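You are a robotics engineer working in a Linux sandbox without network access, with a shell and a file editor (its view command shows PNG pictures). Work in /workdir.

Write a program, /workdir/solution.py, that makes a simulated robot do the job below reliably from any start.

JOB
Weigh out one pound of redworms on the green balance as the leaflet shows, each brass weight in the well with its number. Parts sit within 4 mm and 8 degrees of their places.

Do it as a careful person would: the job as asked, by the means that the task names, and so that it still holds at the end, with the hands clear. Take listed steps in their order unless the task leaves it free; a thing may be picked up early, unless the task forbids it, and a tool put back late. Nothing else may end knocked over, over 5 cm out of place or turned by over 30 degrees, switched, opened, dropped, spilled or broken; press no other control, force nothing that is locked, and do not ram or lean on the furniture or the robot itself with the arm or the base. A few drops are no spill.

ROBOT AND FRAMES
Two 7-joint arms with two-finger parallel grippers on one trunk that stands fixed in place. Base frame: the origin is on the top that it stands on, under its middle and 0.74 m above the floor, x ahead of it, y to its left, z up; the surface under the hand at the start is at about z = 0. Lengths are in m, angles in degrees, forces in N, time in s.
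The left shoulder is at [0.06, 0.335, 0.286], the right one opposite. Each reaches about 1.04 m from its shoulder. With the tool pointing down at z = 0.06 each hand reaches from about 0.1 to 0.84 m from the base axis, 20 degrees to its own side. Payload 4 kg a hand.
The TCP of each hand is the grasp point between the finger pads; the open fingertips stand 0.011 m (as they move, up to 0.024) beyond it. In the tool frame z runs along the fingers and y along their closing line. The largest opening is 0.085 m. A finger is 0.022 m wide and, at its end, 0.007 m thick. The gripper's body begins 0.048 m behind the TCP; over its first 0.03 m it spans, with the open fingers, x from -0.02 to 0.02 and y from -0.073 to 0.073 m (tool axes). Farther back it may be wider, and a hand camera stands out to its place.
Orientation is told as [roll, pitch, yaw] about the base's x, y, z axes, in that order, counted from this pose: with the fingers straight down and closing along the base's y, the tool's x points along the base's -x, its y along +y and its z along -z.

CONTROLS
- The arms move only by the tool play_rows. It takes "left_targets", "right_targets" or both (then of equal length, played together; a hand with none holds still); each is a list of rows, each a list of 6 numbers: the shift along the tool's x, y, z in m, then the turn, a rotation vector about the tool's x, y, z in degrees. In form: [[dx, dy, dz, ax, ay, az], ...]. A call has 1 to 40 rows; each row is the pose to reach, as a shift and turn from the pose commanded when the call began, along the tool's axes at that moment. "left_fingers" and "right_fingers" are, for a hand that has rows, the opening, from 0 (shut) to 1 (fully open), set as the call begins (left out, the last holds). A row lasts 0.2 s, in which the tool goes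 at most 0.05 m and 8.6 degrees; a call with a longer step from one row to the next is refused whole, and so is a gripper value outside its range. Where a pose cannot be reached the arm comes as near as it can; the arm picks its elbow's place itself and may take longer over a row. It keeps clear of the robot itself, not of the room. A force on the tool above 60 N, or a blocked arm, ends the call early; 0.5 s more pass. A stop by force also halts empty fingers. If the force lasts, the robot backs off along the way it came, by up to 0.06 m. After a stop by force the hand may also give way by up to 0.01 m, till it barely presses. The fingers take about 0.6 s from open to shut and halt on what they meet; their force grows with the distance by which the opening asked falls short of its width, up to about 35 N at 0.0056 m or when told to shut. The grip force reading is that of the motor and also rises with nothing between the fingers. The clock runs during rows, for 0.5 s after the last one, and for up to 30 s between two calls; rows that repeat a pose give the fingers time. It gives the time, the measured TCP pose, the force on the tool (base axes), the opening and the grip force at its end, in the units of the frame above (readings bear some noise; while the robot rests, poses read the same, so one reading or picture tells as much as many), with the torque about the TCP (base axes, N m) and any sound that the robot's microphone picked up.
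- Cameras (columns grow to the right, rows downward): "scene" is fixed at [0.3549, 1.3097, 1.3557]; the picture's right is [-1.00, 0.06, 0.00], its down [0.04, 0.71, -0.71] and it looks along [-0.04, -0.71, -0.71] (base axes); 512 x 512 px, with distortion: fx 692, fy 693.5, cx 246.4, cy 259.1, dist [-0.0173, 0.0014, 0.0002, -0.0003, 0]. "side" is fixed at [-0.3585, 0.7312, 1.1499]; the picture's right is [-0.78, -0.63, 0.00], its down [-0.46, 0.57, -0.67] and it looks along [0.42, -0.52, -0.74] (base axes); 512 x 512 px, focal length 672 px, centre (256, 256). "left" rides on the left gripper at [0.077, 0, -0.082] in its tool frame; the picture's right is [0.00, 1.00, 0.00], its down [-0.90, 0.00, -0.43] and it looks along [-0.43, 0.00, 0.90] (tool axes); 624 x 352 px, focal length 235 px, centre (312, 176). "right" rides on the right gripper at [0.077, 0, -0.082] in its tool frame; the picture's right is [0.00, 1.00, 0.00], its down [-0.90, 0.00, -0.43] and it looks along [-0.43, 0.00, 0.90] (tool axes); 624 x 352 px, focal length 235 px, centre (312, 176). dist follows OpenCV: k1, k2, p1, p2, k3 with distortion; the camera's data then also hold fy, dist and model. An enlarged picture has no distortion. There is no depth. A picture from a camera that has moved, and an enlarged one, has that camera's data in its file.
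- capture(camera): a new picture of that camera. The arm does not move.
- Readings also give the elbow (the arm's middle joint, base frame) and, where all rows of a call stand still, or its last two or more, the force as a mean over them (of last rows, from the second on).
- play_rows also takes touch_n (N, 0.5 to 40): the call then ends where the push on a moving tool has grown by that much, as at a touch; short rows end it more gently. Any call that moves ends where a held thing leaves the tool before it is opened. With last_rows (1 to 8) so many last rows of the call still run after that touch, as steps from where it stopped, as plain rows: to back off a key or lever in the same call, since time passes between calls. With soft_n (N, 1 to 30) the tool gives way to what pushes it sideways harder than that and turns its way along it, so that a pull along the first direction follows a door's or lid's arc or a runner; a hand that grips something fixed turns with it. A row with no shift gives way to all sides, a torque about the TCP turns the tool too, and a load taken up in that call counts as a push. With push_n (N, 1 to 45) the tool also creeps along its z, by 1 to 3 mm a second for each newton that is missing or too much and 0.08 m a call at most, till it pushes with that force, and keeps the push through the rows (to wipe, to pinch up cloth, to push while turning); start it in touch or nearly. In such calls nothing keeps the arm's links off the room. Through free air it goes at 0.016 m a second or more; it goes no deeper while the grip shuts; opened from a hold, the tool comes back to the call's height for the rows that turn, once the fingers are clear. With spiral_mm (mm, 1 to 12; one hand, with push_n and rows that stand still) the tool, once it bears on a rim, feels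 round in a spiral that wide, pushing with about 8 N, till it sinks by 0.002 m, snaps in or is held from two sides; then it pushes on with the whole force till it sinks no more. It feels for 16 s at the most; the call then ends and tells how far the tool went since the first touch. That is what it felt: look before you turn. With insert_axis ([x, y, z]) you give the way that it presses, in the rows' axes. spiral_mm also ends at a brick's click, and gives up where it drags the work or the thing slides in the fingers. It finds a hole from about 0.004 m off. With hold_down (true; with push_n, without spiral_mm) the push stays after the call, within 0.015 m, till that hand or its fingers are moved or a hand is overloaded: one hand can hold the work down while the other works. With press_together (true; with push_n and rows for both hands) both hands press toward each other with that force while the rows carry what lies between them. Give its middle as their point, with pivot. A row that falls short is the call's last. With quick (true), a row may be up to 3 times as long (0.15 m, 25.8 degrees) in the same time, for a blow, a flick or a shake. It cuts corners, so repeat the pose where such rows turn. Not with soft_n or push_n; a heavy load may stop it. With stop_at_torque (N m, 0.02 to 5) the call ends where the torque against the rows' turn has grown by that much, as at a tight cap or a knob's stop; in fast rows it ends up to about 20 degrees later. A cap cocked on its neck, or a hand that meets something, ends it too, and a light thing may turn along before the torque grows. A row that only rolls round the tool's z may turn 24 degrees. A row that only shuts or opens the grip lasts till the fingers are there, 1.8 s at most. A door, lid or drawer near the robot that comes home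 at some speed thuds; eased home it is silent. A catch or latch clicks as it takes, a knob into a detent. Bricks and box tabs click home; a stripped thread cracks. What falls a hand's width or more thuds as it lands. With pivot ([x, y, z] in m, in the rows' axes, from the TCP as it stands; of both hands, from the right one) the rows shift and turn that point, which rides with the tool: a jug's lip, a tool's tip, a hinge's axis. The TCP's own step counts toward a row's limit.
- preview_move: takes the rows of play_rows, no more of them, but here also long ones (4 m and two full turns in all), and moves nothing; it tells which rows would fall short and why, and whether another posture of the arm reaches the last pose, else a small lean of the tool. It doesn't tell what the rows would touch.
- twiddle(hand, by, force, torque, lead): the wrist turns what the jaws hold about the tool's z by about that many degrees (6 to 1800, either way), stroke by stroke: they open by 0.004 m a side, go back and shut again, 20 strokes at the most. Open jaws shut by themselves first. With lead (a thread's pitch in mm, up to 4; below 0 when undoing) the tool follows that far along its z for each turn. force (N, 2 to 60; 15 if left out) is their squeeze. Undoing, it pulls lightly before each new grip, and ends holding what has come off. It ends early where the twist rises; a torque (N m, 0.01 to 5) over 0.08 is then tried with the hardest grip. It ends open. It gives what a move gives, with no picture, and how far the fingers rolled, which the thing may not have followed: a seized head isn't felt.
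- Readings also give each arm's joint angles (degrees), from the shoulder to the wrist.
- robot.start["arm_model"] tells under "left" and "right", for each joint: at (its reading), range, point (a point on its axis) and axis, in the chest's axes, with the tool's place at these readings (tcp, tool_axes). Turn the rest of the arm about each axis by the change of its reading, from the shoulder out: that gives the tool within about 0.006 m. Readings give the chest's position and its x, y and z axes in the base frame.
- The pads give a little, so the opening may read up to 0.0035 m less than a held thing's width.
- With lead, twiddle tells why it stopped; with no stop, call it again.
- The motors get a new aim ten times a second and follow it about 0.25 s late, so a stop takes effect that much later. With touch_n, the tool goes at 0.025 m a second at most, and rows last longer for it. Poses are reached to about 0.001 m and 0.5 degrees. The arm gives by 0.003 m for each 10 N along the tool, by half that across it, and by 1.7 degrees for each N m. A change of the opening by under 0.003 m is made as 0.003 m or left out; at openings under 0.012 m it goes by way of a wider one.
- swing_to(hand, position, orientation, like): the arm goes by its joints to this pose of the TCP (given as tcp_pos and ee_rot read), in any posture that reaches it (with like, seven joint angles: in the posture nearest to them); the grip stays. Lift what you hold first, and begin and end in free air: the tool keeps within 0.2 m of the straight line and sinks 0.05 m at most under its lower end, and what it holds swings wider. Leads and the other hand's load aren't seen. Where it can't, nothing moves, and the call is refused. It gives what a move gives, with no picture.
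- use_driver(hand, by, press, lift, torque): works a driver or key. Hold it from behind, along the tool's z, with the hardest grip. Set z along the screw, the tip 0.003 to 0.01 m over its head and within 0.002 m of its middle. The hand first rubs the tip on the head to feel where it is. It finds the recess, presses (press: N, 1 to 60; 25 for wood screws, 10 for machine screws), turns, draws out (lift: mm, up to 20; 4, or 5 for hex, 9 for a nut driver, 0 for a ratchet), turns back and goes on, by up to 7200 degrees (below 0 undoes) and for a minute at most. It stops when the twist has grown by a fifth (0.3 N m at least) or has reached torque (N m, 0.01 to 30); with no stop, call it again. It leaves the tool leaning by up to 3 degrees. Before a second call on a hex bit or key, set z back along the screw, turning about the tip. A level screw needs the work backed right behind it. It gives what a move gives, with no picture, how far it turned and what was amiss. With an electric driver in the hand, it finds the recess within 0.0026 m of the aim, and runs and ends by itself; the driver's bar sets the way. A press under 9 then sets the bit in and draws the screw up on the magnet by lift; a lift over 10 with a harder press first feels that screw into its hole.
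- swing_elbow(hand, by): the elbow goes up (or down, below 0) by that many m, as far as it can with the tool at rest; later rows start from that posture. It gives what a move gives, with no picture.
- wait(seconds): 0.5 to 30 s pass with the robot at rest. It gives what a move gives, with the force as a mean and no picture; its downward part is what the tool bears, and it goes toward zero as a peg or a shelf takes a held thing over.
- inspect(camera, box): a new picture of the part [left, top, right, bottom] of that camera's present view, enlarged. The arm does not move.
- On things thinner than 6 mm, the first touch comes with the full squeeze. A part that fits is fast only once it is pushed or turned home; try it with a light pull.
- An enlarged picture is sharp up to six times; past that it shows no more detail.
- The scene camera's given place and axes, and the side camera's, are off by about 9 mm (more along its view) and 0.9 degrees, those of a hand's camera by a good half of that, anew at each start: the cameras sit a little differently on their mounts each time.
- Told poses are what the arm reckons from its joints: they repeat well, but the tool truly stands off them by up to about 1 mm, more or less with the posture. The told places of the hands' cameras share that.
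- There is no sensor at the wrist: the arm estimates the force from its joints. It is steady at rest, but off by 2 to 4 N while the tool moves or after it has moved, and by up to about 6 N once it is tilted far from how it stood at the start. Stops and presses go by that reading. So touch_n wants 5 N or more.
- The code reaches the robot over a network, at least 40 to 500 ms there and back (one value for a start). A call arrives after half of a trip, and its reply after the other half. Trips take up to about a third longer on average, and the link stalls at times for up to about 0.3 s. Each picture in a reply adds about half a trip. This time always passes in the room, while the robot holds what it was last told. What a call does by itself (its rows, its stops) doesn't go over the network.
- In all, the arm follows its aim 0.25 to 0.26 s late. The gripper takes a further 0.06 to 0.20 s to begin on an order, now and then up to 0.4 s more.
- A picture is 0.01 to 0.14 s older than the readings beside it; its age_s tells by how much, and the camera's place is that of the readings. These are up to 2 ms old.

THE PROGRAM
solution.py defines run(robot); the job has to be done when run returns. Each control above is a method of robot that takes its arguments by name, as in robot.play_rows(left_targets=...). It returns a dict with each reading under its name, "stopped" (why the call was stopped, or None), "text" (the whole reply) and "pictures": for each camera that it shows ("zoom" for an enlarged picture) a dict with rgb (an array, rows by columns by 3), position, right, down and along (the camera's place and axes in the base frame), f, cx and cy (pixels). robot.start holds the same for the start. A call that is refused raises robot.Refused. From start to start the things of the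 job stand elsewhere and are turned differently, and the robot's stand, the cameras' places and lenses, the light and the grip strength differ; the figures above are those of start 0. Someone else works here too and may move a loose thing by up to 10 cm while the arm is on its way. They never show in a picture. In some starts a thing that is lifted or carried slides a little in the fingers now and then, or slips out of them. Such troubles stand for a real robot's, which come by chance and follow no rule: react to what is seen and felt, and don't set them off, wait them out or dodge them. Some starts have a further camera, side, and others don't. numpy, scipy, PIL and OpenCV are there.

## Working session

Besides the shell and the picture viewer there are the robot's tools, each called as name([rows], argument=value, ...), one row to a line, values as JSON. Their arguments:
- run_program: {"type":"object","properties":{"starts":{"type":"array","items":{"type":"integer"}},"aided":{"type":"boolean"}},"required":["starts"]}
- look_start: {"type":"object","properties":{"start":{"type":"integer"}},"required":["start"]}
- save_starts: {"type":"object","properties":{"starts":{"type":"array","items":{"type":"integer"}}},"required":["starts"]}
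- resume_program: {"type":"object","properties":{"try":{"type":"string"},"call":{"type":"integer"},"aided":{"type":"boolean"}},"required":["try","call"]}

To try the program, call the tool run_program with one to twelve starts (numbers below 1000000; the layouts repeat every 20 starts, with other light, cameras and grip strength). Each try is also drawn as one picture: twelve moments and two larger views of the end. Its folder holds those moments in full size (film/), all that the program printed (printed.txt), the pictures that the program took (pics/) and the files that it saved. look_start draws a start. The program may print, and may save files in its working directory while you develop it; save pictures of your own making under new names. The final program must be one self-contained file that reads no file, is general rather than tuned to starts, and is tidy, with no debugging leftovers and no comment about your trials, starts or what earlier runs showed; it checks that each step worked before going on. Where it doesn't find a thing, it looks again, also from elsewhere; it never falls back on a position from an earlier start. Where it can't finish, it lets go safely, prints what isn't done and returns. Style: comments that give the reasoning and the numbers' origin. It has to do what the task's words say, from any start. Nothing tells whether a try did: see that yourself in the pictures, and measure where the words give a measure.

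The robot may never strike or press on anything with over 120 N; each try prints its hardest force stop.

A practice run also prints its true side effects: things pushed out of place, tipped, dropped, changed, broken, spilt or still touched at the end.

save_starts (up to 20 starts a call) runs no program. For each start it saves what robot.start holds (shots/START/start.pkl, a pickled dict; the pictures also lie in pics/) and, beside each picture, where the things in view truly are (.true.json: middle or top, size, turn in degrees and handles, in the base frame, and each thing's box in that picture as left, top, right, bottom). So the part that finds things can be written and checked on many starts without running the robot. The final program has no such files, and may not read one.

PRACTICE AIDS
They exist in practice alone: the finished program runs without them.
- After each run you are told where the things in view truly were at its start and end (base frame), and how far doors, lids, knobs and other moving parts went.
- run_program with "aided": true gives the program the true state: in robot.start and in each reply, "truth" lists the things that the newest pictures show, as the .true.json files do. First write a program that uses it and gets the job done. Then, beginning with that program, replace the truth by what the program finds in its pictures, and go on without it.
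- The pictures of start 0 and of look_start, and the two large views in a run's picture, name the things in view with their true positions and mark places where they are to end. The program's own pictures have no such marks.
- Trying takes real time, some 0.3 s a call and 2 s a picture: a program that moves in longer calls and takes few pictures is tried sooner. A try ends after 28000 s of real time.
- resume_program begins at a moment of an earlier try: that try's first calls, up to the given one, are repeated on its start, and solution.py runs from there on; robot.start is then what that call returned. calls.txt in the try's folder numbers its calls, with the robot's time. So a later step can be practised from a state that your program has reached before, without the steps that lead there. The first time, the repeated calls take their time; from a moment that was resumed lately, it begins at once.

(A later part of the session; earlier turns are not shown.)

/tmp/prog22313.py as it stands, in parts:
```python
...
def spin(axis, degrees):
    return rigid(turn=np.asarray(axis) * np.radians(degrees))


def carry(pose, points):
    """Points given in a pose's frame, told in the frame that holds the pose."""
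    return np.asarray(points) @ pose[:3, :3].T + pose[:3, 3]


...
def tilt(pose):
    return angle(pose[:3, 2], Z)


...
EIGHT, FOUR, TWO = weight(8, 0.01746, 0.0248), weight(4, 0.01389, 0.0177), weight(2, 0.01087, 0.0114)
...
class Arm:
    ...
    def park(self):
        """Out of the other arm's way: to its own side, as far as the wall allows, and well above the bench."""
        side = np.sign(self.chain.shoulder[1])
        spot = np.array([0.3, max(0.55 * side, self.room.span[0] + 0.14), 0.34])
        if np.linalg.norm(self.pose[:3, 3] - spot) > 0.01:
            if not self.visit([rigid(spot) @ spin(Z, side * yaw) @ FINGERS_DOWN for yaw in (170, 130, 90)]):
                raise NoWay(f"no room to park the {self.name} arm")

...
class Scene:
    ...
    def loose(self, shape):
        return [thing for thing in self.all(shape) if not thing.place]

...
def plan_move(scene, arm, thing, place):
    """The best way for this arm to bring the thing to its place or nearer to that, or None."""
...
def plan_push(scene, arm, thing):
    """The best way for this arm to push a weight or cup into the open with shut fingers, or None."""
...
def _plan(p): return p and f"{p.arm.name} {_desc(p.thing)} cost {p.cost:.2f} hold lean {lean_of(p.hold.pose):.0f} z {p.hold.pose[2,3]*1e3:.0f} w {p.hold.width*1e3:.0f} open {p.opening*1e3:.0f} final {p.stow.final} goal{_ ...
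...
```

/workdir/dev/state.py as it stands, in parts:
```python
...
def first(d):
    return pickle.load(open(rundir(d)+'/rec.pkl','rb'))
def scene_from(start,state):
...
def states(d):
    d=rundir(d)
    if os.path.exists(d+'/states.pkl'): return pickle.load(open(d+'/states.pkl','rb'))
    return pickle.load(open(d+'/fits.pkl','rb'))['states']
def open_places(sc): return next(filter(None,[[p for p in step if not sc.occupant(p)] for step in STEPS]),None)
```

```bash
cd /workdir; d=runs/016_start114; awk '{printf "%s:%s:%s  ", $1,$2,$4; if (NR%8==0) print ""}' $d/calls.txt | tail -22; ls $d/pics | grep png | tail -70 | tr '\n' ' '; cat dev/pics.py; cat dev/mkresume.py dev/resume.py
```

```text
169:576.6:inspect  170:580.3:play_rows  171:582.9:play_rows  172:585.1:play_rows  173:585.2:inspect  174:585.7:inspect  175:596.6:swing_to  176:596.7:inspect  
177:599.4:play_rows  178:602.9:play_rows  179:604.7:play_rows  180:607.5:play_rows  181:607.6:inspect  182:610.1:swing_to  183:613.4:swing_to  184:613.6:inspect  
185:614.1:inspect  186:617.8:play_rows  187:617.9:inspect  188:618.5:inspect  189:620.7:play_rows  190:620.8:inspect  191:624.6:play_rows  192:627.0:play_rows  
193:629.1:play_rows  194:629.2:inspect  195:629.7:inspect  196:655.4:swing_to  197:657.8:swing_to  198:657.9:inspect  199:660.6:play_rows  200:664.0:play_rows  
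201:665.8:play_rows  202:668.7:play_rows  203:668.8:inspect  204:671.2:swing_to  205:675.5:swing_to  206:675.6:inspect  207:676.2:inspect  208:679.9:play_rows  
209:680.0:inspect  210:680.5:inspect  211:682.7:play_rows  212:682.8:inspect  213:685.0:play_rows  214:687.5:play_rows  215:689.7:play_rows  216:689.8:inspect  
217:690.3:inspect  218:703.1:swing_to  219:707.0:swing_to  220:708.5:swing_to  221:716.3:swing_to  222:717.7:swing_to  223:717.8:inspect  224:720.3:play_rows  
225:723.7:play_rows  226:725.7:play_rows  227:728.4:play_rows  228:731.3:play_rows  229:733.5:play_rows  230:737.4:swing_to  231:737.5:capture  232:745.1:swing_to  
233:745.2:capture  234:752.4:swing_to  235:758.2:swing_to  236:758.3:capture  237:763.4:swing_to  238:763.5:inspect  239:771.5:swing_to  240:771.6:inspect  
241:789.9:swing_to  242:805.9:swing_to  243:806.0:capture  244:812.0:swing_to  245:817.3:swing_to  246:817.4:capture  247:821.9:swing_to  248:822.1:capture  
249:829.1:swing_to  250:829.2:inspect  251:837.0:swing_to  252:837.1:inspect  253:854.6:swing_to  254:870.3:swing_to  255:870.4:capture  256:876.5:swing_to  
257:881.8:swing_to  258:881.9:capture  259:886.6:swing_to  260:886.7:capture  261:893.7:swing_to  262:893.8:inspect  263:901.7:swing_to  264:901.8:inspect  
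265:920.3:swing_to  266:935.5:swing_to  267:935.6:capture  268:941.6:swing_to  269:946.9:swing_to  270:947.0:capture  271:951.6:swing_to  272:951.7:capture  
273:958.5:swing_to  274:958.7:inspect  275:966.3:swing_to  276:966.5:inspect  277:978.3:swing_to  278:990.8:swing_to  279:990.9:capture  280:996.6:swing_to  
281:1001.9:swing_to  282:1002.0:capture  283:1006.4:swing_to  284:1006.5:capture  285:1013.0:swing_to  286:1013.1:inspect  287:1021.0:swing_to  288:1021.2:inspect  
289:1035.5:swing_to  290:1048.7:swing_to  291:1048.8:capture  292:1054.6:swing_to  293:1059.9:swing_to  294:1060.0:capture  295:1064.3:swing_to  296:1064.5:capture  
297:1071.1:swing_to  298:1071.2:inspect  299:1078.8:swing_to  300:1078.9:inspect  301:1095.3:swing_to  302:1110.3:swing_to  303:1110.4:capture  304:1116.4:swing_to  
305:1121.7:swing_to  306:1121.8:capture  307:1126.2:swing_to  308:1126.3:capture  309:1132.9:swing_to  310:1133.0:inspect  311:1140.7:swing_to  312:1140.8:inspect  
313:1158.9:swing_to  314:1174.8:swing_to  315:1175.0:capture  316:1181.0:swing_to  317:1186.4:swing_to  318:1186.5:capture  319:1191.2:swing_to  320:1191.3:capture  
321:1198.0:swing_to  322:1198.1:inspect  323:1205.8:swing_to  324:1205.9:inspect  325:1223.2:swing_to  326:1238.9:swing_to  327:1239.0:capture  328:1245.0:swing_to  
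329:1250.3:swing_to  330:1250.5:capture  331:1255.0:swing_to  332:1255.2:capture  333:1262.0:swing_to  334:1262.2:inspect  335:1269.9:swing_to  336:1270.0:inspect  
337:1284.3:swing_to  198_zoom.png 200_zoom.png 201_zoom.png 203_zoom.png 208_zoom.png 209_zoom.png 211_zoom.png 216_zoom.png 219_zoom.png 221_zoom.png 223_zoom.png 224_zoom.png 226_zoom.png 230_zoom.png 231_zoom.png 235_zoom.png 240_zoom.png 243_zoom.png 244_zoom.png 246_zoom.png 247_zoom.png 249_zoom.png 253_zoom.png 254_zoom.png 261_zoom.png 270_left.png 272_left.png 275_left.png 277_zoom.png 280_zoom.png 283_left.png 287_left.png 289_left.png 291_zoom.png 293_zoom.png 297_left.png 300_left.png 302_left.png 304_zoom.png 306_zoom.png 310_left.png 313_left.png 315_left.png 317_zoom.png 319_zoom.png 323_left.png 326_left.png 328_left.png 330_zoom.png 332_zoom.png 336_left.png 339_left.png 341_left.png 343_zoom.png 345_zoom.png 349_left.png 352_left.png 354_left.png 356_zoom.png 358_zoom.png 362_left.png 365_left.png 367_left.png 369_zoom.png 371_zoom.png 375_left.png 378_left.png 380_left.png 382_zoom.png 384_zoom.png # pics.py RUN cols n1 n2 ...: montage of the pictures of those calls
import sys; sys.path.insert(0,'/workdir/dev')
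from replay import *
L=records(rundir(sys.argv[1])); ims=[]
for n in map(int,sys.argv[3:]):
    p=list(L[n][2]['pictures'].values())[0]; ims.append(label(p['rgb'][:,:,::-1].copy(),str(n)))
montage(ims,int(sys.argv[2]),'/workdir/v/m.png')
# mkresume.py RUN index: writes dev/resume.py, which goes on from that recorded state
import sys; sys.path.insert(0,'/workdir/dev')
from state import *
import zlib,base64
d=sys.argv[1]; st=states(d)[int(sys.argv[2])]; start=dict(first(d)); start.pop('truth',None)
start['pictures']={k:{**v,'rgb':np.zeros_like(v['rgb'])} for k,v in start['pictures'].items()}
blob=base64.b64encode(zlib.compress(pickle.dumps((start,st)))).decode()
open('/workdir/dev/resume.py','w').write(f'''
import zlib, base64
_START, _STATE = pickle.loads(zlib.decompress(base64.b64decode("{blob}")))
def _run(robot):
    now, robot.start = robot.start, _START
    sc = _S['scene'] = Scene(robot); shapes = {{s.name: s for s in (*WANTED, BOARD, LEAFLET)}}
    for name, lean, pose in _STATE['things']:
        sc.things.append(Thing(TIPPED[lean > 0] if lean else shapes[name], pose))
    sc.note_places(); sc.room.learn_bounds(sc.all(LEAFLET)[0]); sc.room.travel = .078; sc.floor = [Thing(FLOOR, sc.all(LEAFLET)[0].pose)]
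    for a, (q, pose, w, e, c) in zip(sc.arms, _STATE['arms']): a.camera.error, a.camera.cast = e, c
    reply = robot.wait(seconds=0.5)
    for a in sc.arms: a.read(reply)
    print('done', work(sc))
    for a in sc.arms: a.park()
''')
print('call',st['n'])

import zlib, base64
_START, _STATE = pickle.loads(zlib.decompress(base64.b64decode("eJzt1wl0lNXdOOCwBHBBwdKiFJUWtRElhBAgIPCmoB1LClVAqyiGQAYmEpKYBEGrLRYR0XGr4+entoraRdw3WqSQQUABFarggmwiFGRxwRZ3rd8sCbKUpef8T0/P/zzP4Uze997fvfd3t4SZ2Pi2Bc0yUq6MZUWbVtdUVFaGS2IDo41rwhNqYuf9oWFGRk3p2HDPdjnZOYeWhUfVFNWMrCyqrKju2e6CnOwuXfJ7nJqo6t65a+fkz9z8bj2GpcPC4aKqippUVE6yKv1RVzmyorymeGRN0aiKqpHhfcSMrRgbLt9XB+NLS2oiqaTyu3ZJF42uKq6urO8xJ7tzuvTiitLymnbF5aPLwsmUO+Z1TnaUm5edm/jMyc47tV1+6rNjfvKze7fsxHw6du6cn92lfh5lIyrGp7LonJ+fmmReXnrS3brlJyZbVTo6svui5HXtnOwwlVvXZGCXLrnd6wP3tSzp2gOsSzpoXwuTrt19ZdJleyxNTl3xHmuT2zm7W2JROmd3Ty5B1+SP7l2zEzPomp2fWKYuyQXqnNclO3fnXHYuTW5OXo/UlHO798hNrU33xIxHRsLVNe0Sy1JaU1pRnlz9+mRzcnLTx6Vrj/qw4gmpJC5I7U/Hb2Jyhp2ammnqtXP9ZE/ddfaJ0mHDYokjmziosVBGnejhux7X2LBYVih47fGp034waEgo2LT+mPApy+eHgmUX3vLKwNOWhKOH7XJqU8H1/ez9EI4etfcpPmCbw3Y51QcM3uWUx0LBjNfzrzm//0fRFnse9ETdM3ck3RltuddxTw0y9/SJ6b4L8rukhAryRqWECoYck2oamtvupaQloYLBPepKht2aCq5PJLXT6SVc9K3pHXLOyQ0Fq2ctbPHiyUWhYOPoaZ8dMmZWONp8t7uQDl+9YfbyoZOvDcVnbBj8ydI3Wyf2oP+O7StOfzkcPXzXG3HAFfnWv7ghB2x0+K435sA7tMsN2mXVW+51iXY5ZEftfZVS4xR0Te9L4uGp9LrP7VS/7oPW1W1J6/otGfJmXXDxplTMzlx2WfgXep688LI/zAjFX1lb+kjf+S8kFn76F++UXX96OHrE7jctFT+xfn5Bh27rt7Xt1zFx1n/SadLP+7dPbOo3Vy4Zm+p+e114vD5857qkqnd2Uh+3W/Xeq1ofFw5Hm1WWjqwZV5UYK/k3JrN6ZLg8nHpstjPh6HfKx42tvCw7sb1V4eyx48pqSourqoovi0UPL6oKJ/a8uqZq3Mia2K2xaGYqMhZtWl6SDrk1VpgxOdavwYjYlNigWFZhg8JGk2ORnGhmSc1lleFkk4aj8mNTr03XNoo26BUbOHBg/68TUh+FGTWxEVP7HX3eC7kLnsiuja+OZFRc1XhNvM3ZK797RfHWIJaojmamtiMW6RTJTY4Wydt1rF6J1lsb57Xs1uudYP15rf/8SsameP1CpFo3LqkYX76fxre8d0XQ9aK18dcmbDmpc7N18Tubfffui05+J54eurisonz0floXNV16zNkr3wq6T/3h8I0vrwtaPRp6+/JWm9KtG4yKhQom9krd72jDkRMSb+Uv1b9dlnir7Jz+/dFwVPJt4hnpt8YlpdX/arqZ6TGzwsckJ3pLfOGsmTc02X5u0LFf223ru3UIinPPyekwvcvu088cW1ESLotFm1QVl5QWJx4yi0eHi6oTV+zumWdvm3zczGijqtEj9h5tQEbDxL/CRlNikR7RhuM677qJV/yrTeybkXF4BgAAAAAAAAAAAAAAAAAAAAAAAAAAAAAAAAAAAAAAAAAAAAAAAAAAAAAAAAAAAAAAAAAAAAAAAAAAAAAAAAAAAAAAAAAAAAAAAAAAAAAAAAAAAAAAAAAAAAAAAAAAAAAAAAAAAAAAAAAAAAAAAAAAAAAAAAAAAAAAAAAAAAAAAAAAAAAAAAAAAAAAAAAAAAAAAAAAAAAAAAAAAAAAAAAAAAAAAAAAAAAAAAAAAAAAAAAAAAAAAAAAAAAAAAAAAAAAAAAAAAAAAAAAAAAAAAAAAAAAAAAAAAAAAAAAAAAAAAAAAAAAAAAAAAAAA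AAAAAAAAAAAAAAAAAAAAAAAAAAAAAAAAAAAAAAAAAAAAAAAAAAAAAAAAAAAAAAAAAAAAAAAAAAAAAAAAAAAAAAAAAAAAAAAAAAAAAAAAAAAAAAAAAAAAAAAAAAAAAAAAAAAAAAAAAAAAAAAAAAAAAAAAAAAAAAAAAAAAAAAAAAAAAAAAAAAAAAAAAAAAAAAAAAAAAAAAAAAAAAAAAAAAAAAAAAAAAAAAAAAAAAAAAAAAAAAAAAAAAAAAAAAAAAAAAAAAAAAAAAAAAAAAAAAAAAAAAAAAAAAAAAAAAAAAAAAAAAAAAAAAAAAAAAAAAAAAAAAAAAAAAAAAAAAAAAAAAAAAAAAAAAAAAAAAAAAAAAAAAAAAAAAAAAAAAAAAAAAAAAAAAAAAAAAAAAAAAAAAAAAAAAAAAAAAAAAAAAAAAAAAAAAAAAAAAAAAAAAAAAAAAAAAAAAAAAAAAAAAAAAAAAAAAAAAAAAAAAAAAAAAAAAAAAAAAAAAAAAAAAAAAAAAAAAAAAAAAAAAAAAAAAAAAAAAAAAAAAAAAAAAAAAAAAAAAAAAAAAAAAAAAAAAAAAAAAAAAAAAAAAAAAAAAAAAAAAAAAAAAAAAAAAAAAAAAAAAAAAAAAAAAAAAAAAAAAAAAAAAAAAAAAAAAAAAAAAAAAAAAAAAAAAAAAAAAAAAAAAAAAAAAAAAAAAAAAAAAAAwL/rthEN0g+xmtiIcdHMqtLRkZrYlbGsaLPKiurSmtKK8likUyS3MGNyLJI3JTYollXYoLBR4qXX1H5HL3giu/z+BiuC5bM3tDp28Yz4x7evuXXK5JVBsrP6vvbd+svpHy4bMOKseDqB7UHHfm23re/WId26cUnF+P0N/ZPuU384fOO7wcJZM29osv1HQY/XnxubN3FV3dDFZRXlo/fTuj66OPecnA7T+wV1vcWTrSPnhgrGDk/lFG04ckIsVFA9sf7tssTbqHS+iUFGh4uqY6Hg/k+WvvmdKadESvYab8DwBgMqGxY2mhKLjJnaN+OIQ/+zmwsAAAAAAAAAAAAAAAAAAAAAAAAAAAAAAAAAAAAAAAAAAAAAAAAAAAAAAAAAAAAAAAAAAAAAAAAAAAAAAAAAAAAAAAAAAAAAAAAAAAAAAAAAAAAAAAAAAAAAAAAAAAAAAAAAAAAAAAAAAAAAAAAAAAAAAAAAAAAAAAAAAAAAAAAAAAAAAAAAAAAAAAAAAAAAAAAAAAAAAAAAAAAAAAAAAAAAAAAAAAAAAAAAAAAAAAAAAAAAAAAAAAAAAAAAAAAAAAAAAAAAAAAAAAAAAAAAAAAAAAAAAAAAAAAAAAAAAAAAAAAAAAAAAAAAAAAAAAAAAAAAAAAAAAAAAAAAAAAAAAAAAAAAAAAAAAAAAAAAAAAAAAAAAAAAAAAAAAAAAAAAAAAAAAAAAAAAAAAAAAAAAAAAAAAAAAAAAAAAAAAAAAAAAAAAAAAAAAAAAAAAAAAAAAAAAAAAAAAAAAAAAAAAAAAAAAAAAAAAAAAAAAAAAAAAAAAAAAAAAAAAAAAAAAAAAAAAAAAAAAAAAAAAAAAAAAAAAAAAAAAAAAAAAAAAAAAAAAAAAAAAAAAAAAAAAAAAAAAAAAAAAAAAAAAAAAAAAAAAAAAAAAAAAAAAAAAAAAAAAAAAAAAAAAAAAAAAAAAAAAAAAAAAAAAAAAAAAAAAAAAAAAAAAAAAAAAAAAAAAAAAAAAAAAAAAAAAAAAAAAAAAAAAAAAAAAAAAAAAAAAAAAAAAAAAAAAAAAAAAAAAAAAAAAAAAAAAAAAAAAAAAAAAAAAAAAAAAAAAAAAAAAAAAAAAAAAAAAAAAAAAAAAAAAAAAAAAAAAAAAAAAAAAAAAAAAAAAAAAAAAAAAAAAAAAwH+924obpB9iNbER46KNy8KjamJXxrKizSorqktrSivKY5FOkdzCjMmxSN6U2KBYVmGDwkaJl15T+x09O/OoVsHzLwenVS69dtnaTcEfL1t4cs9fvxEk+4pmVpWOjtTsp3XHfm23re/WJkiPvz1Iv3eIp1o3LqkYv7+hW2z582ON3nk3qO/knoceWVF06aq6oYvLKspH76d1fXT9kHW9pYaOnBsqGDs8lVO04cgJsVBB9cT6t8sSb6PS+SYGGR0uqo6FggdajBiw7MMHIyV7jTdgeIMBlQ0LG02JRcZM7ZtxxKH/2b0FAAAAAAAAAAAAAAAAAAAAAAAAAAAAAAAAAAAAAAAAAAAAAAAAAAAAAAAAAAAAAAAAAAAAAAAAAAAAAAAAAAAAAAAAAAAAAAAAAAAAAAAAAAAAAAAAAAAAAAAAAAAAAAAAAAAAAAAAAAAAAAAAAAAAAAAAAAAAAAAAAAAAAAAAAAAAAAAAAAAAAAAAAAAAAAAAAAAAAAAAAAAAAAAAAAAAA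AAAAAAAAAAAAAAAAAAAAAAAAAAAAAAAAAAAAAAAAAAAAAAAAAAAAAAAAAAAAAAAAAAAAAAAAAAAAAAAAAAAAAAAAAAAAAAAAAAAAAAAAAAAAAAAAAAAAAAAAAAAAAAAAAAAAAAAAAAAAAAAAAAAAAAAAAAAAAAAAAAAAAAAAAAAAAAAAAAAAAAAAAAAAAAAAAAAAAAAAAAAAAAAAAAAAAAAAAAAAAAAAAAAAAAAAAAAAAAAAAAAAAAAAAAAAAAAAAAAAAAAAAAAAAAAAAAAAAAAAAAAAAAAAAAAAAAAAAAAAAAAAAAAAAAAAAAAAAAAAAAAAAAAAAAAAAAAAAAAAAAAAAAAAAAAAAAAAAAAAAAAAAAAAAAAAAAAAAAAAAAAAAAAAAAAAAAAAAAAAAAAAAAAAAAAAAAAAAAAAAAAAAAAAAAAAAAAAAAAAAAAAAAAAAAAAAAAAAAAAAAAAAAAAAAAAAAAAAAAAAAAAAAAAAAAAAAAAAAAAAAAAAAAAAAAAAAAAAAAAAAAAAAAAAAAAAAAAAAAAAAAAAAAAAAAAAAAAAAAAAAAAAAAAAAAAAAAAAAAAAAAAAAAAAAAAAAAAAAAAAAAAAAAAAAAAAAAAAAAAAAAAAAAAAAAAAAAAOC/3m3FDdIPsZrYiHHRxtWlJeHYlbGsaLPKiurSmtKK8likUyS3MGNyLJI3JTYollXYoLBR4qXX1H5H1z7b+qTBmfODiu2TFw959v0g/9N5JQ8O3xok+4pmVpWOjtTsp/Wsldd9Ff7k/fi9n3be9OiJL8frU0q1blxSMX5/Q7/YYuGsmTc8H48+M+aQz6ZtDLJvnpboZlM8PXRxWUX56P20fnrRpbX3tFkYhBpNOOyErE3xH3Ru9nDboenWkXNDBb9alMok2nDkhFiooDKj/u2yXd4yi0eHi6pjoeB3X/3jT2fc+2KkZK/xBmQ0TPwrbDQlFhkztW9GxuH/0a0FAAAAAAAAAAAAAAAAAAAAAAAAAAAAAAAAAAAAAAAAAAAAAAAAAAAAAAAAAAAAAAAAAAAAAAAAAAAAAAAAAAAAAAAAAAAAAAAAAAAAAAAAAAAAAAAAAAAAAAAAAAAAAAAAAAAAAAAAAAAAAAAAAAAAAAAAAAAAAAAAAAAAAAAAAAAAAAAAAAAAAAAAAAAAAAAAAAAAAAAAAAAAAAAAAAAAAAAAAAAAAAAAAAAAAAAAAAAAAAAAAAAAAAAAAAAAAAAAAAAAAAAAAAAAAAAAAAAAAAAAAAAAAAAAAAAAAAAAAAAAAAAAAAAAAAAAAAAAAAAAAAAAAAAAAAAAAAAAAAAAAAAAAAAAAAAAAAAAAAAAAAAAAAAAAAAAAAAAAAAAAAAAAAAAAAAAAAAAAAAAAAAAAAAAAAAAAAAAAAAAAAAAAAAAAAAAAAAAAAAAAAAAAAAAAAAAAAAAAAAAAAAAAAAAAAAAAAAAAAAAAAAAAAAAAAAAAAAAAAAAAAAAAAAAAAAAAAAAAAAAAAAAAAAAAAAAAAAAAAAAAAAAAAAAAAAAAAAAAAAAAAAAAAAAAAAAAAAAAAAAAAAAAAAAAAAAAAAAAAAAAAAAAAAAAAAAAAAAAAAAAAAAAAAAAAAAAAAAAAAAAAAAAAAAAAAAAAAAAAAAAAAAAAAAAAAAAAAAAAAAAAAAAAAAAAAAAAAAAAAAAAAAAAAAAAAAAAAAAAAAAAAAAAAAAAAAAAAAAAAAAAAAAAAAAAAAAAAAAAAAAAAAAAAAAAAAAAAAAAAAAAAAAAAAAAAAAAAAAAAAAAAAAAAAAAAAAAAAAAAAAAAAAAAAAAAAAAAAAAAAAAAAAAAAAAAAAAAAAAAAAAAAAAAAAAAAAAAAAAAAAAAAAAAAAAAAAAAAAAAAAAAAAAAAAAAAAAAAAAAAAAAAAAAAAAAAAAAAAAAAAAAAAAAAAAAAAAAAAAAAAAAAAAAAAAAAAAAAAAAAAAAAAAAAAAAAAAAAAAAAAAAAAAAAAAAAAAD+/3Dbma3SD7Ga2Ihx46KHFFeNLRpbURIui10Zy4rcnviINiyuiQ2LZYXmnn5V6NFWl78dKsjPP3vb5ONmhgryxiR+nP1uqGDIMXck3Bma22511kfzbrowVDC4LmbusFtSrcLRzKri8tHhZFep3sLrUgOHCuoewqnSool1pXUP4X3HFtTNIVQwot2BYucOK6grrXvYR2wiy8qK0vKa+iyDR2empxG8dlzy6fhQfG7Z9yOHvHpbqoPg4fduiVQ9/r1EdfHfPgl/dX2ofmHT1bXN38uKvtM4FLz507dOKxl6bChYdHPHdc2/e0m6elGLEQOWffhgKFg9a2GLF08uCgUrrqrIiKyKpquXXXfJ2tJH+oWCDV+8U3Z9v/9JjHLxd4776aXD09WvPbqp86fTbg4Fm9Zva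9vv1N+HguXr1i67dmllXfXjU6f9YNCQXarnnX3M0qZFlYlJNi6eUFpdP8f6lL95iG/fZRLxv319+wk1g28KBZtPTI547x5zXP7yFVfPWP18KHil56/vzxx8Uih4r1Obe2ovXZxuve3Czx9+c3OfUPDWxsXHttowJ5HGkOEPlsz7NN16zY3f+59Bc3qFgm2V979xaO9LQvElR5zb+Ohbx6Vbv3tqr7vfjT8RCtae33/H9hVnhIIu0zvknJNbnK6uewkFbbolJ9nxm8zD0SbVZaUl4dQsp6aFo41qRlbG9rF4gzJnN7i/vFM4ekhNRUVZUfGE8M4Vqu81FPxoe5MbZs5auHsa35TujKvL54BZjotUJu/Z5tR57nr7ob0Tq5B4mPV24s78PDS308/qSgZt6JIUKmidKjg0ceNWv5SwJFRQvDF1MsORrf/dNyvyjz3vVPxf36nHai9d9HSP8xLVdUdi9/P27C9H/OnRK88NxZd/+Uz7+34zIRQsbnLCmk5tpqWrX+gf/fZP/rcoFH9l2YfTv3hnbOLu7XKggjcm/bx/+x7PhuLzj/7yrDO/sz1RkjzdN/4jXb164/AfTu3+k1B8xlfXrXzmo6Gh4PXkjer5xZ7VW95OXq/EFc4b+9zr+dckpvflPq9TsNt1euOG1O+CxDWZu+29z/v9c/fpxV9vWlSx7Ph/hOLPJn8TXP9wKP7erIu6Ble8n65ev+TuSX878bFQsOWJC37W56FuoeCZO1K/etPVW+pv0YaWv1k37uOvQsGcBqlrma7ekJP8jXRDovVdvZsuKrxoj+vUs/587nmgw+GLMxtkZOxylS5umn7fdU02DP5k6ZutQ8EDx14ZP/OXL4UvPiQds9sV2nkb6kfb447sedXSC1+f2c6rtssVGjcu+VeqQXlsQNMG0SY1kdLy0ambG21aFi4eVRauiRVmRDpFcgszJscieVNig2JZhQ0KGxc2viYW6RFtOCo/NvXadGmjSO+BAwf2/zoh9VGYkfirOLVf+r5kbA/qdypjzVP3Dc4eN/voN5d+MnjDxm/K94g7r8fTiy6tjQf18fuK27/tQfKP85RYNHNERXFVyb5nc3GPxHon0v3qD6OmfP31B8G6j47d/sDHZ8Q/erf5zc/fek6fa96ubn3BpyuCj25omywPnr4vHdd63ar7i66f1ufpbi9dcMs/F8WvPaXRKXe/f07t/JZbn//h9dNqZ36RXIwPgs8WPFj+5aQ3ag8u3Yv7JLI5YK6fvfrZ6mTf49a/XX7Sw93jRZ8OHH/PrCv7DJ279MflH64I/jH1/WR50H9ZOm5Br3M39+97V+38n2Rve+StVUHrIed3vu7xK2u7vHb4Xz7ve1efDV+mc+0eWTjq78VLDjLXaPPRVeFwebsRxWXF5SPDsVAQubVm9sW/+PwA2Q+u7Fc77OEP4hM3zT9xaJ958aUDezWcccmzfZoM6v/pz05+Nfhg89xkebBkZDouFHkstmLSc7Uft7gv++oF9wdnDP9+m/bnLOhzwV9OfbLdX+fV5hWks5+x+fYOFzUODnBAdmbfYnyktCbcbuS4ynaRirKScNWBz8ioM6P3vpjI6PTrej5SmjsvPiLrykfOeqThnJvfmjn11puWBJnp8mBoXdyxc3476aeLTuj9cubAtxYf8WBw+1mfnvrCwy3mHL+4ee7ND7Xv3bIuox0DjvhuUPn0wWZ+1Iiy4pFj2o0Pl46O1LSrLCuuCR84989qf9dh3UMfxOf/b+XWZYXz4n+edN9xtz9zdjDtnp9evf4XbwarHzzpx4sK5wXf3/reucm4FUtPGN3x1MHxrrc8Pq/1V3cG7Qd2PePmM4cExfnD7su+5Kz4Y5t7nftVYtUf6tbtwzVLnzzY3I9MrnfFqHZV4ZLxFVVjqw+c+LQt6e2de+PGvrnvPtnn1MnnHjV91o5eNxZ1ver4O+cFJ3/r42R57d11cSvm/bV91zmv9jrhbx8vPfH0mfG/N5q//LGZO2a3X5jfov2MV2fXJ5T6cd49vQ4u8YvDB3Mxp3+czuG3f1o/p82lD9Q27Tt+aKRXy96Nj1kycvZzLwcX3PhFsrxPfdzvJ5+VOf2hjDlXrf7BD9qvfCZ+z7bLzzm8T8s5J1yRMzDySEbv+hyavrv8qfvG/OogF/ngcs185cNUDkdv3FK8o937fSqen7Do43My5kTv7rN0U483gicGbk2W1x5eF1fZvdvjbS//dHanbjOmZ1w2M541989LWg7K6P3Y+In9FtZ82qs+h87vbTnq/3Wu1X9Lr9dxY6+8tcM/n649f9YVXa7t23LOo0OGLH6r+fJgTN6lyfI+l9bFnbRy5d+rKlvNOTYn48OvVi6O/zT75cgpfVv2vu3Ze1+fXdmq99dfp+Nmn3JF/+kHnWv0s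Px2FZfX3bsDH9wJf3yj4uHFHwTrf779msYVc+JbPmv9veZ3Pjh7QOZnD1eftir40RWp8uBHdXGvjXnhvPnfXtvrphvPWPbaU1fHZ4w5s+1zcxbMvvnuyxrtaLJy9oq6pFvcMabvprV/Ouik8/6dpDd3GvP+2/9cEO9/153LmtzyQbB90nOPvPTh8GDpKZnr3st5I2gYeT2SKI8/tePRdg2/XhDPX3363K19LgpWPdDr8yavnRXPCpdX3/BkcbAldHltowkXxkfcNXP7J4mkn/jTjhMe+OTgk879d5Ie2nDSsx+O+Etw9d+vWvbZyx8E533ectaHRw4LLvyi7bV3v/xGkFe2aU2iPP7zF/OP/97IvwQXn9jppszN58c/G7Y8a/D6x4LfbhmZu2HNhfHfnf76mrnHD42fdFafVp8nkl4fDcfaZP75YI/yrw/mKHdfWxHc+8y8eEbzky848lvrg6dzWl542Fdb4k3WtLn2k8HLg74vXHVz+/ueCV7f0nPrsZGtwV86rVry3OK3gw9+tm3m0B//IZ5/84LJwS8SR7fZio8PPf7h2duX3tHmy8efj/c9ZmZByx9fd5C5Jr/NJn/7Jv7Hl7V3wk0n16ebn2o1sUvBkuQXp8P7FqS7WRdP/Zg7pODO5P+jj+kzN/U+fFDBqKRNA+YmhznASuRk/ur30cZvB526l6045uQtQeeKux/o8/1X42fveCR/dMs1QSzz+um1924MTjt84PKZz22It/301cePf+rNeOPfnHHK74ffFYQntX3wjUHr4qXXXdLhtycOCI5p3mLC15O3xZ+e2u+tLye+cFArEQpmJL6InN//owPk+uTX533r+4kT8Zt7N93x1qBfxq+Pn9a273lT4xdOHLW5wzujghd+1/yQHjf+Migb870eDyfi/nrKBSW/vrkqmF1+XfOvHioLogteumf5GVODIyta5h+6oyp+Tpe5q3+ciLtz7o4nX/rVtQeZ6x9T32OPDAXp74JDrkkU73/7UtsxKmduavteOi69TRnN0tu4bmj9dgapsCZD0ts3qnfBQWxf67ZXRa+f9EEwpfqwX7Tp+fzOKaS+c3dZvrO8Li5eX98z+d/7e1bufN9jqvH5H2VdeNO81w52++bddGHWR/MPkOvq3D6fb04s9/R7Lj9nWk510OiBBaN6/rZV/Df3zjujtMuI+Lc7dj91Q051/OyOpStWJeIaz7u9w5P/LIuvGnzYHf0blMR7Nrn6tbNObxFMa7X2uyO/Lgsarf3Vqr8n4paP77O56PwhB5nrU6mVyUt8vUx94axJbl943DWx7P8DcTIYHw==")))
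def _run(robot):
    now, robot.start = robot.start, _START
    sc = _S['scene'] = Scene(robot); shapes = {s.name: s for s in (*WANTED, BOARD, LEAFLET)}
    for name, lean, pose in _STATE['things']:
        sc.things.append(Thing(TIPPED[lean > 0] if lean else shapes[name], pose))
    sc.note_places(); sc.room.learn_bounds(sc.all(LEAFLET)[0]); sc.room.travel = .078; sc.floor = [Thing(FLOOR, sc.all(LEAFLET)[0].pose)]
    for a, (q, pose, w, e, c) in zip(sc.arms, _STATE['arms']): a.camera.error, a.camera.cast = e, c
    reply = robot.wait(seconds=0.5)
    for a in sc.arms: a.read(reply)
    print('done', work(sc))
    for a in sc.arms: a.park()
```

View /workdir/runs/016_start114/film.png

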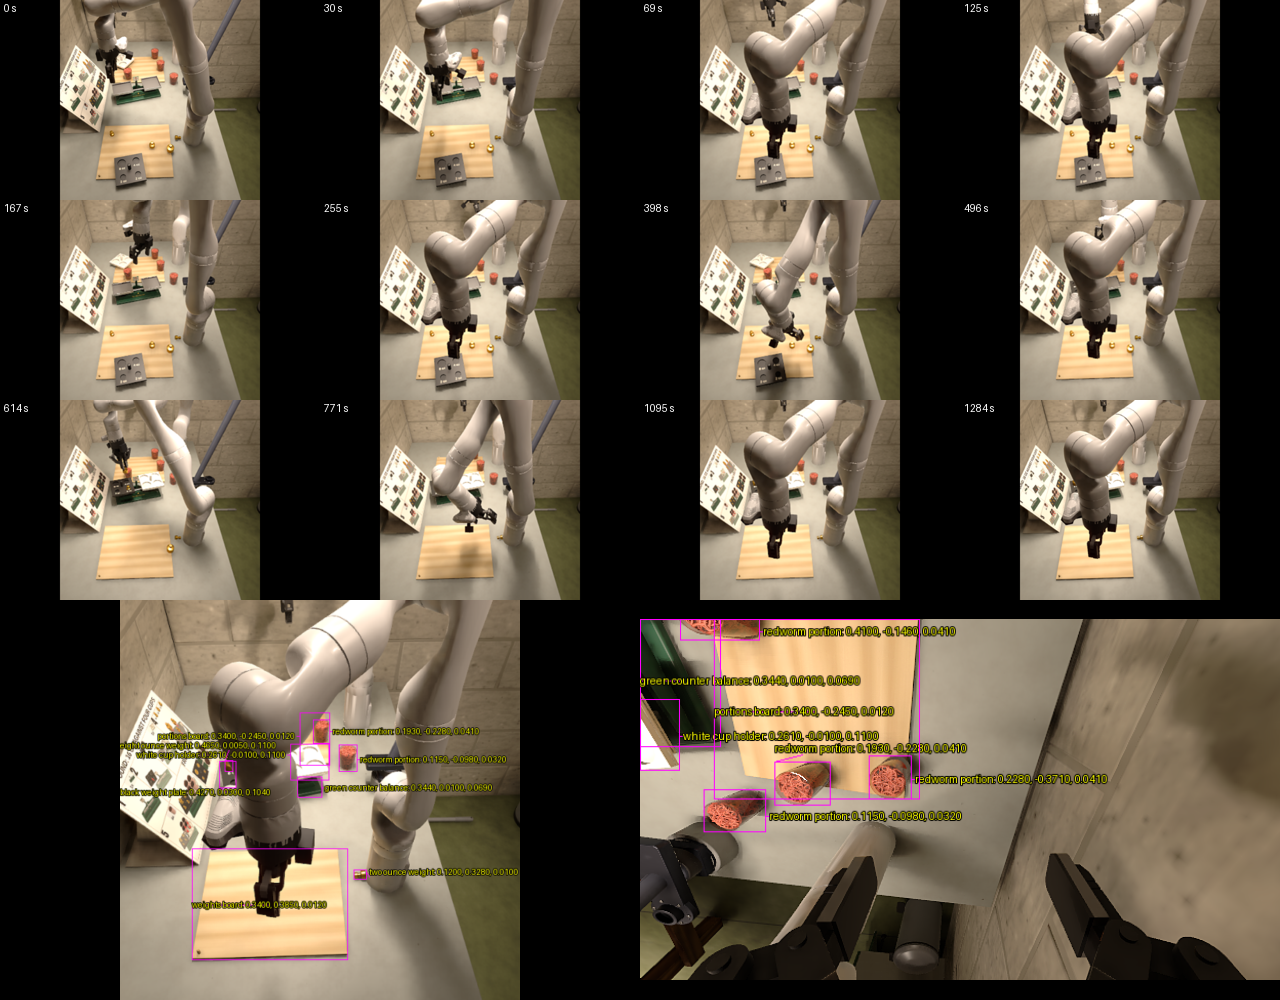

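```bash
cd /workdir; python3 - <<'EOF'
import cv2,numpy as np
d='runs/016_start114/pics/'
ims=[cv2.imread(d+f) for f in ('261_zoom.png','275_left.png','277_zoom.png','280_zoom.png')]
ims=[cv2.resize(i,(624,352)) if i.shape[:2]!=(352,624) else i for i in ims]
cv2.imwrite('v/m.png',np.vstack([np.hstack(ims[:2]),np.hstack(ims[2:])]))
EOF
ls runs/*_start{14,34,54,74} -d 2>/dev/null; grep -n "PLAN" runs/014_start74/diag.txt | cut -c1-200
```

```text
runs/005_start14
runs/008_start14
runs/010_start34
runs/014_start74
21:[103  417.9s] PLAN (2s) left black wei at(362.0,493.9,40.1) tilt 0.2 yaw -169.8 cost 0.54 hold lean 0 z 60 w 14 open 28 final True goal(426.4,30.1,77.0)
40:[127  477.9s] PLAN (3s) right white cup at(464.9,-312.7,40.9) tilt 1.1 yaw 58.1 cost 0.61 hold lean 0 z 60 w 14 open 28 final True goal(261.5,-10.4,77.5)
58:[152  535.4s] PLAN (3s) left 2 oz weig at(465.1,300.4,23.7) tilt 0.0 yaw 0.0 cost 0.47 hold lean 0 z 42 w 16 open 30 final True goal(388.0,54.5,88.7)
77:[173  573.8s] PLAN (3s) left 4 oz weig at(261.9,372.4,26.8) tilt 0.0 yaw 0.0 cost 0.89 hold lean 15 z 49 w 16 open 30 final True goal(403.7,-9.9,89.2)
96:[194  615.8s] PLAN (10s) left 8 oz weig at(175.2,395.2,30.4) tilt 0.0 yaw -0.0 cost 2.19 hold lean 30 z 58 w 16 open 30 final True goal(465.7,5.3,89.1)
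116:[219  680.6s] PLAN (4s) left 2 oz weig at(130.7,327.6,10.2) tilt 99.9 yaw 179.6 cost 11.21 hold lean 135 z -7 w 22 open 36 final False goal(432.7,261.5,21.5)
127:[242  754.9s] PLAN (6s) left 2 oz weig at(140.7,327.5,10.2) tilt 100.1 yaw 176.8 cost 11.01 hold lean 135 z -7 w 22 open 36 final False goal(433.5,466.9,21.6)
141:[259  792.6s] PLAN (9s) left 2 oz weig at(440.2,454.2,19.0) tilt 100.2 yaw -61.9 cost 6.24 hold lean 60 z 30 w 16 open 30 final False goal(440.0,214.0,0.0)
154:[278  847.9s] PLAN (0s) left 2 oz weig at(440.4,214.2,14.7) tilt 0.0 yaw 58.8 cost 0.52 hold lean 0 z 42 w 16 open 30 final True goal(450.2,67.3,89.1)
167:[302  914.4s] PLAN (23s) left 2 oz weig at(411.6,215.8,10.2) tilt 100.2 yaw 176.9 cost 8.69 hold lean 90 z 15 w 29 open 43 final False goal(433.5,466.9,21.6)
179:[324  990.6s] PLAN (8s) left 2 oz weig at(434.5,460.4,19.2) tilt 100.2 yaw -62.6 cost 5.44 hold lean 45 z 35 w 16 open 30 final False goal(440.0,394.0,9.0)
191:[348 1068.6s] PLAN (8s) left 2 oz weig at(450.2,379.7,19.2) tilt 100.1 yaw 59.4 cost 5.36 hold lean 45 z 35 w 16 open 30 final False goal(440.0,454.0,9.0)
203:[372 1153.3s] PLAN (0s) left 2 oz weig at(428.3,478.4,23.7) tilt 0.0 yaw 0.0 cost 0.30 hold lean 0 z 42 w 16 open 30 final True goal(450.2,67.3,89.1)
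222:[395 1201.3s] PLAN (4s) right cup of re at(410.3,-144.3,42.6) tilt 0.0 yaw 0.0 cost 0.70 hold lean 0 z 58 w 55 open 69 final True goal(299.6,-32.1,96.0)
233:[413 1256.6s] PLAN (0s) right cup of re at(328.1,-181.6,42.6) tilt 0.0 yaw -0.0 cost 0.59 hold lean 0 z 58 w 55 open 69 final True goal(299.6,-32.1,96.0)
253:[435 1293.3s] PLAN (0s) right cup of re at(114.4,-97.3,33.6) tilt 0.0 yaw -0.0 cost 0.81 hold lean 15 z 59 w 55 open 69 final True goal(284.2,30.2,96.2)
273:[459 1336.2s] PLAN (0s) right cup of re at(229.3,-370.1,42.6) tilt 0.0 yaw 0.0 cost 1.23 hold lean 15 z 59 w 55 open 69 final True goal(237.6,-47.4,96.0)
322:[508 1408.3s] PLAN (2s) right cup of re at(193.5,-226.8,42.6) tilt 0.0 yaw 0.0 cost 1.70 hold lean 15 z 62 w 55 open 69 final True goal(222.5,14.9,96.2)
```

View /workdir/v/m.png

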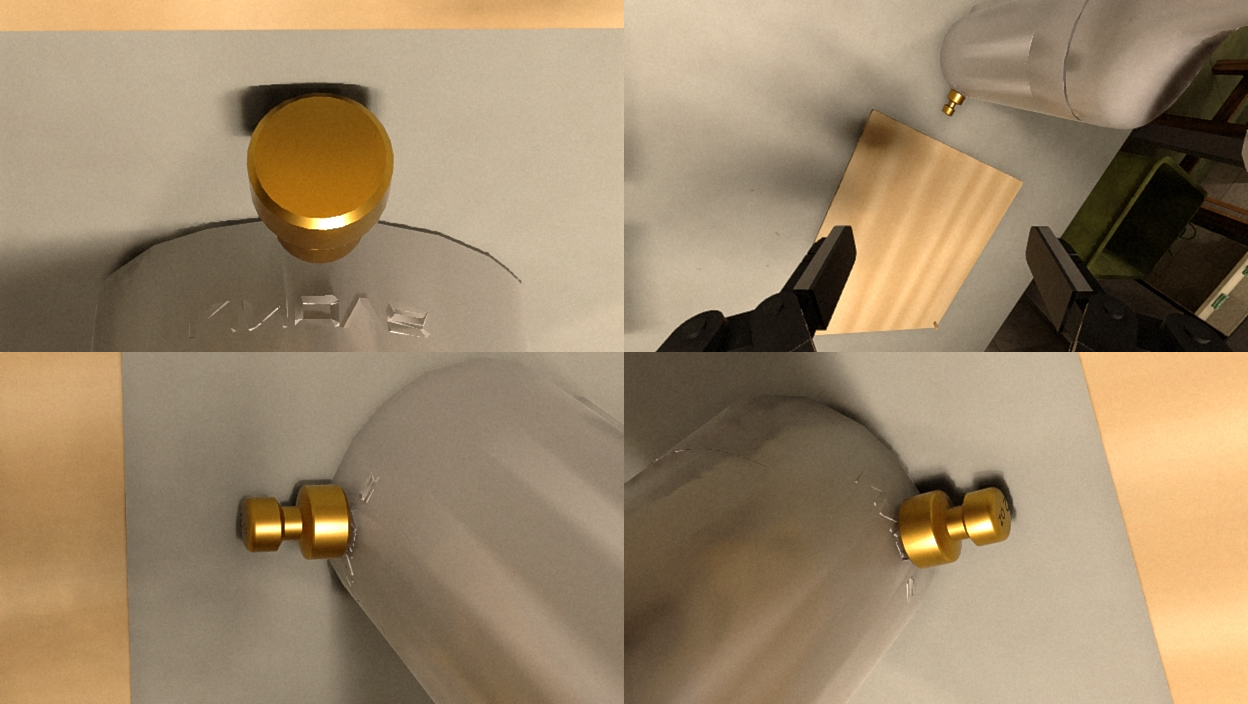

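```bash
cd /workdir; cat > /tmp/c1.py <<'EOF'
import sys; sys.path.insert(0,'/workdir/dev')
from state import *
import time
d='014_start74'; st=states(d)[5]; sc=scene_from(first(d),st)
w=sc.loose(TWO)[0]; print(w.middle,tilt(w.pose))
def lying(shape,x,y,az,tl=100.1):
    p=spin(Z,az)@spin(Y,tl); p[:3,3]=np.array([x,y,0])-carry(p,shape.middle)
    p[2,3]-=carry(p,shape.shell)[:,2].min(); return p
L,R=sc.arms
for x in (0.12,0.1225,0.125,0.13):
  for arm in (L,R):
    w.pose=lying(TWO,x,0.328,-3); arm.other.park(); t=time.time()
    p=plan_move(sc,arm,w,open_places(sc)[0]); print(x,arm.name,_plan(p),'%.0fs'%(time.time()-t),flush=True)
    if x==0.12:
        p=plan_push(sc,arm,w); print('   push',p and (p.cost,p.stroke),flush=True)
EOF
OMP_NUM_THREADS=1 timeout 560 python3 /tmp/c1.py
```

```text
[0.131 0.328 0.01 ] 99.89024726149434Traceback (most recent call last):
  File "/tmp/c1.py", line 13, in <module>
    p=plan_move(sc,arm,w,open_places(sc)[0]); print(x,arm.name,_plan(p),'%.0fs'%(time.time()-t),flush=True)
                                                               ^^^^^
NameError: name '_plan' is not defined. Did you mean: 'Plan'?
```

```bash
cd /workdir; sed -i 's/_plan(p)/PL(p)/; s/^import time/import time, state; PL=state._plan/' /tmp/c1.py; OMP_NUM_THREADS=1 timeout 560 python3 /tmp/c1.py
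```

```text
[0.131 0.328 0.01 ] 99.89024726149434
0.12 left None 7s
   push None
0.12 right None 3s
   push None
0.1225 left left 2 oz weig at(122.5,328.0,10.2) tilt 100.1 yaw -3.0 cost 5.63 hold lean 45 z 35 w 16 open 30 final False goal(440.0,274.0,9.0) 4s
0.1225 right None 3s
0.125 left left 2 oz weig at(125.0,328.0,10.2) tilt 100.1 yaw -3.0 cost 5.63 hold lean 45 z 35 w 16 open 30 final False goal(440.0,274.0,9.0) 4s
0.125 right None 3s
0.13 left left 2 oz weig at(130.0,328.0,10.2) tilt 100.1 yaw -3.0 cost 5.62 hold lean 45 z 35 w 16 open 30 final False goal(440.0,274.0,9.0) 4s
0.13 right None 3s
```

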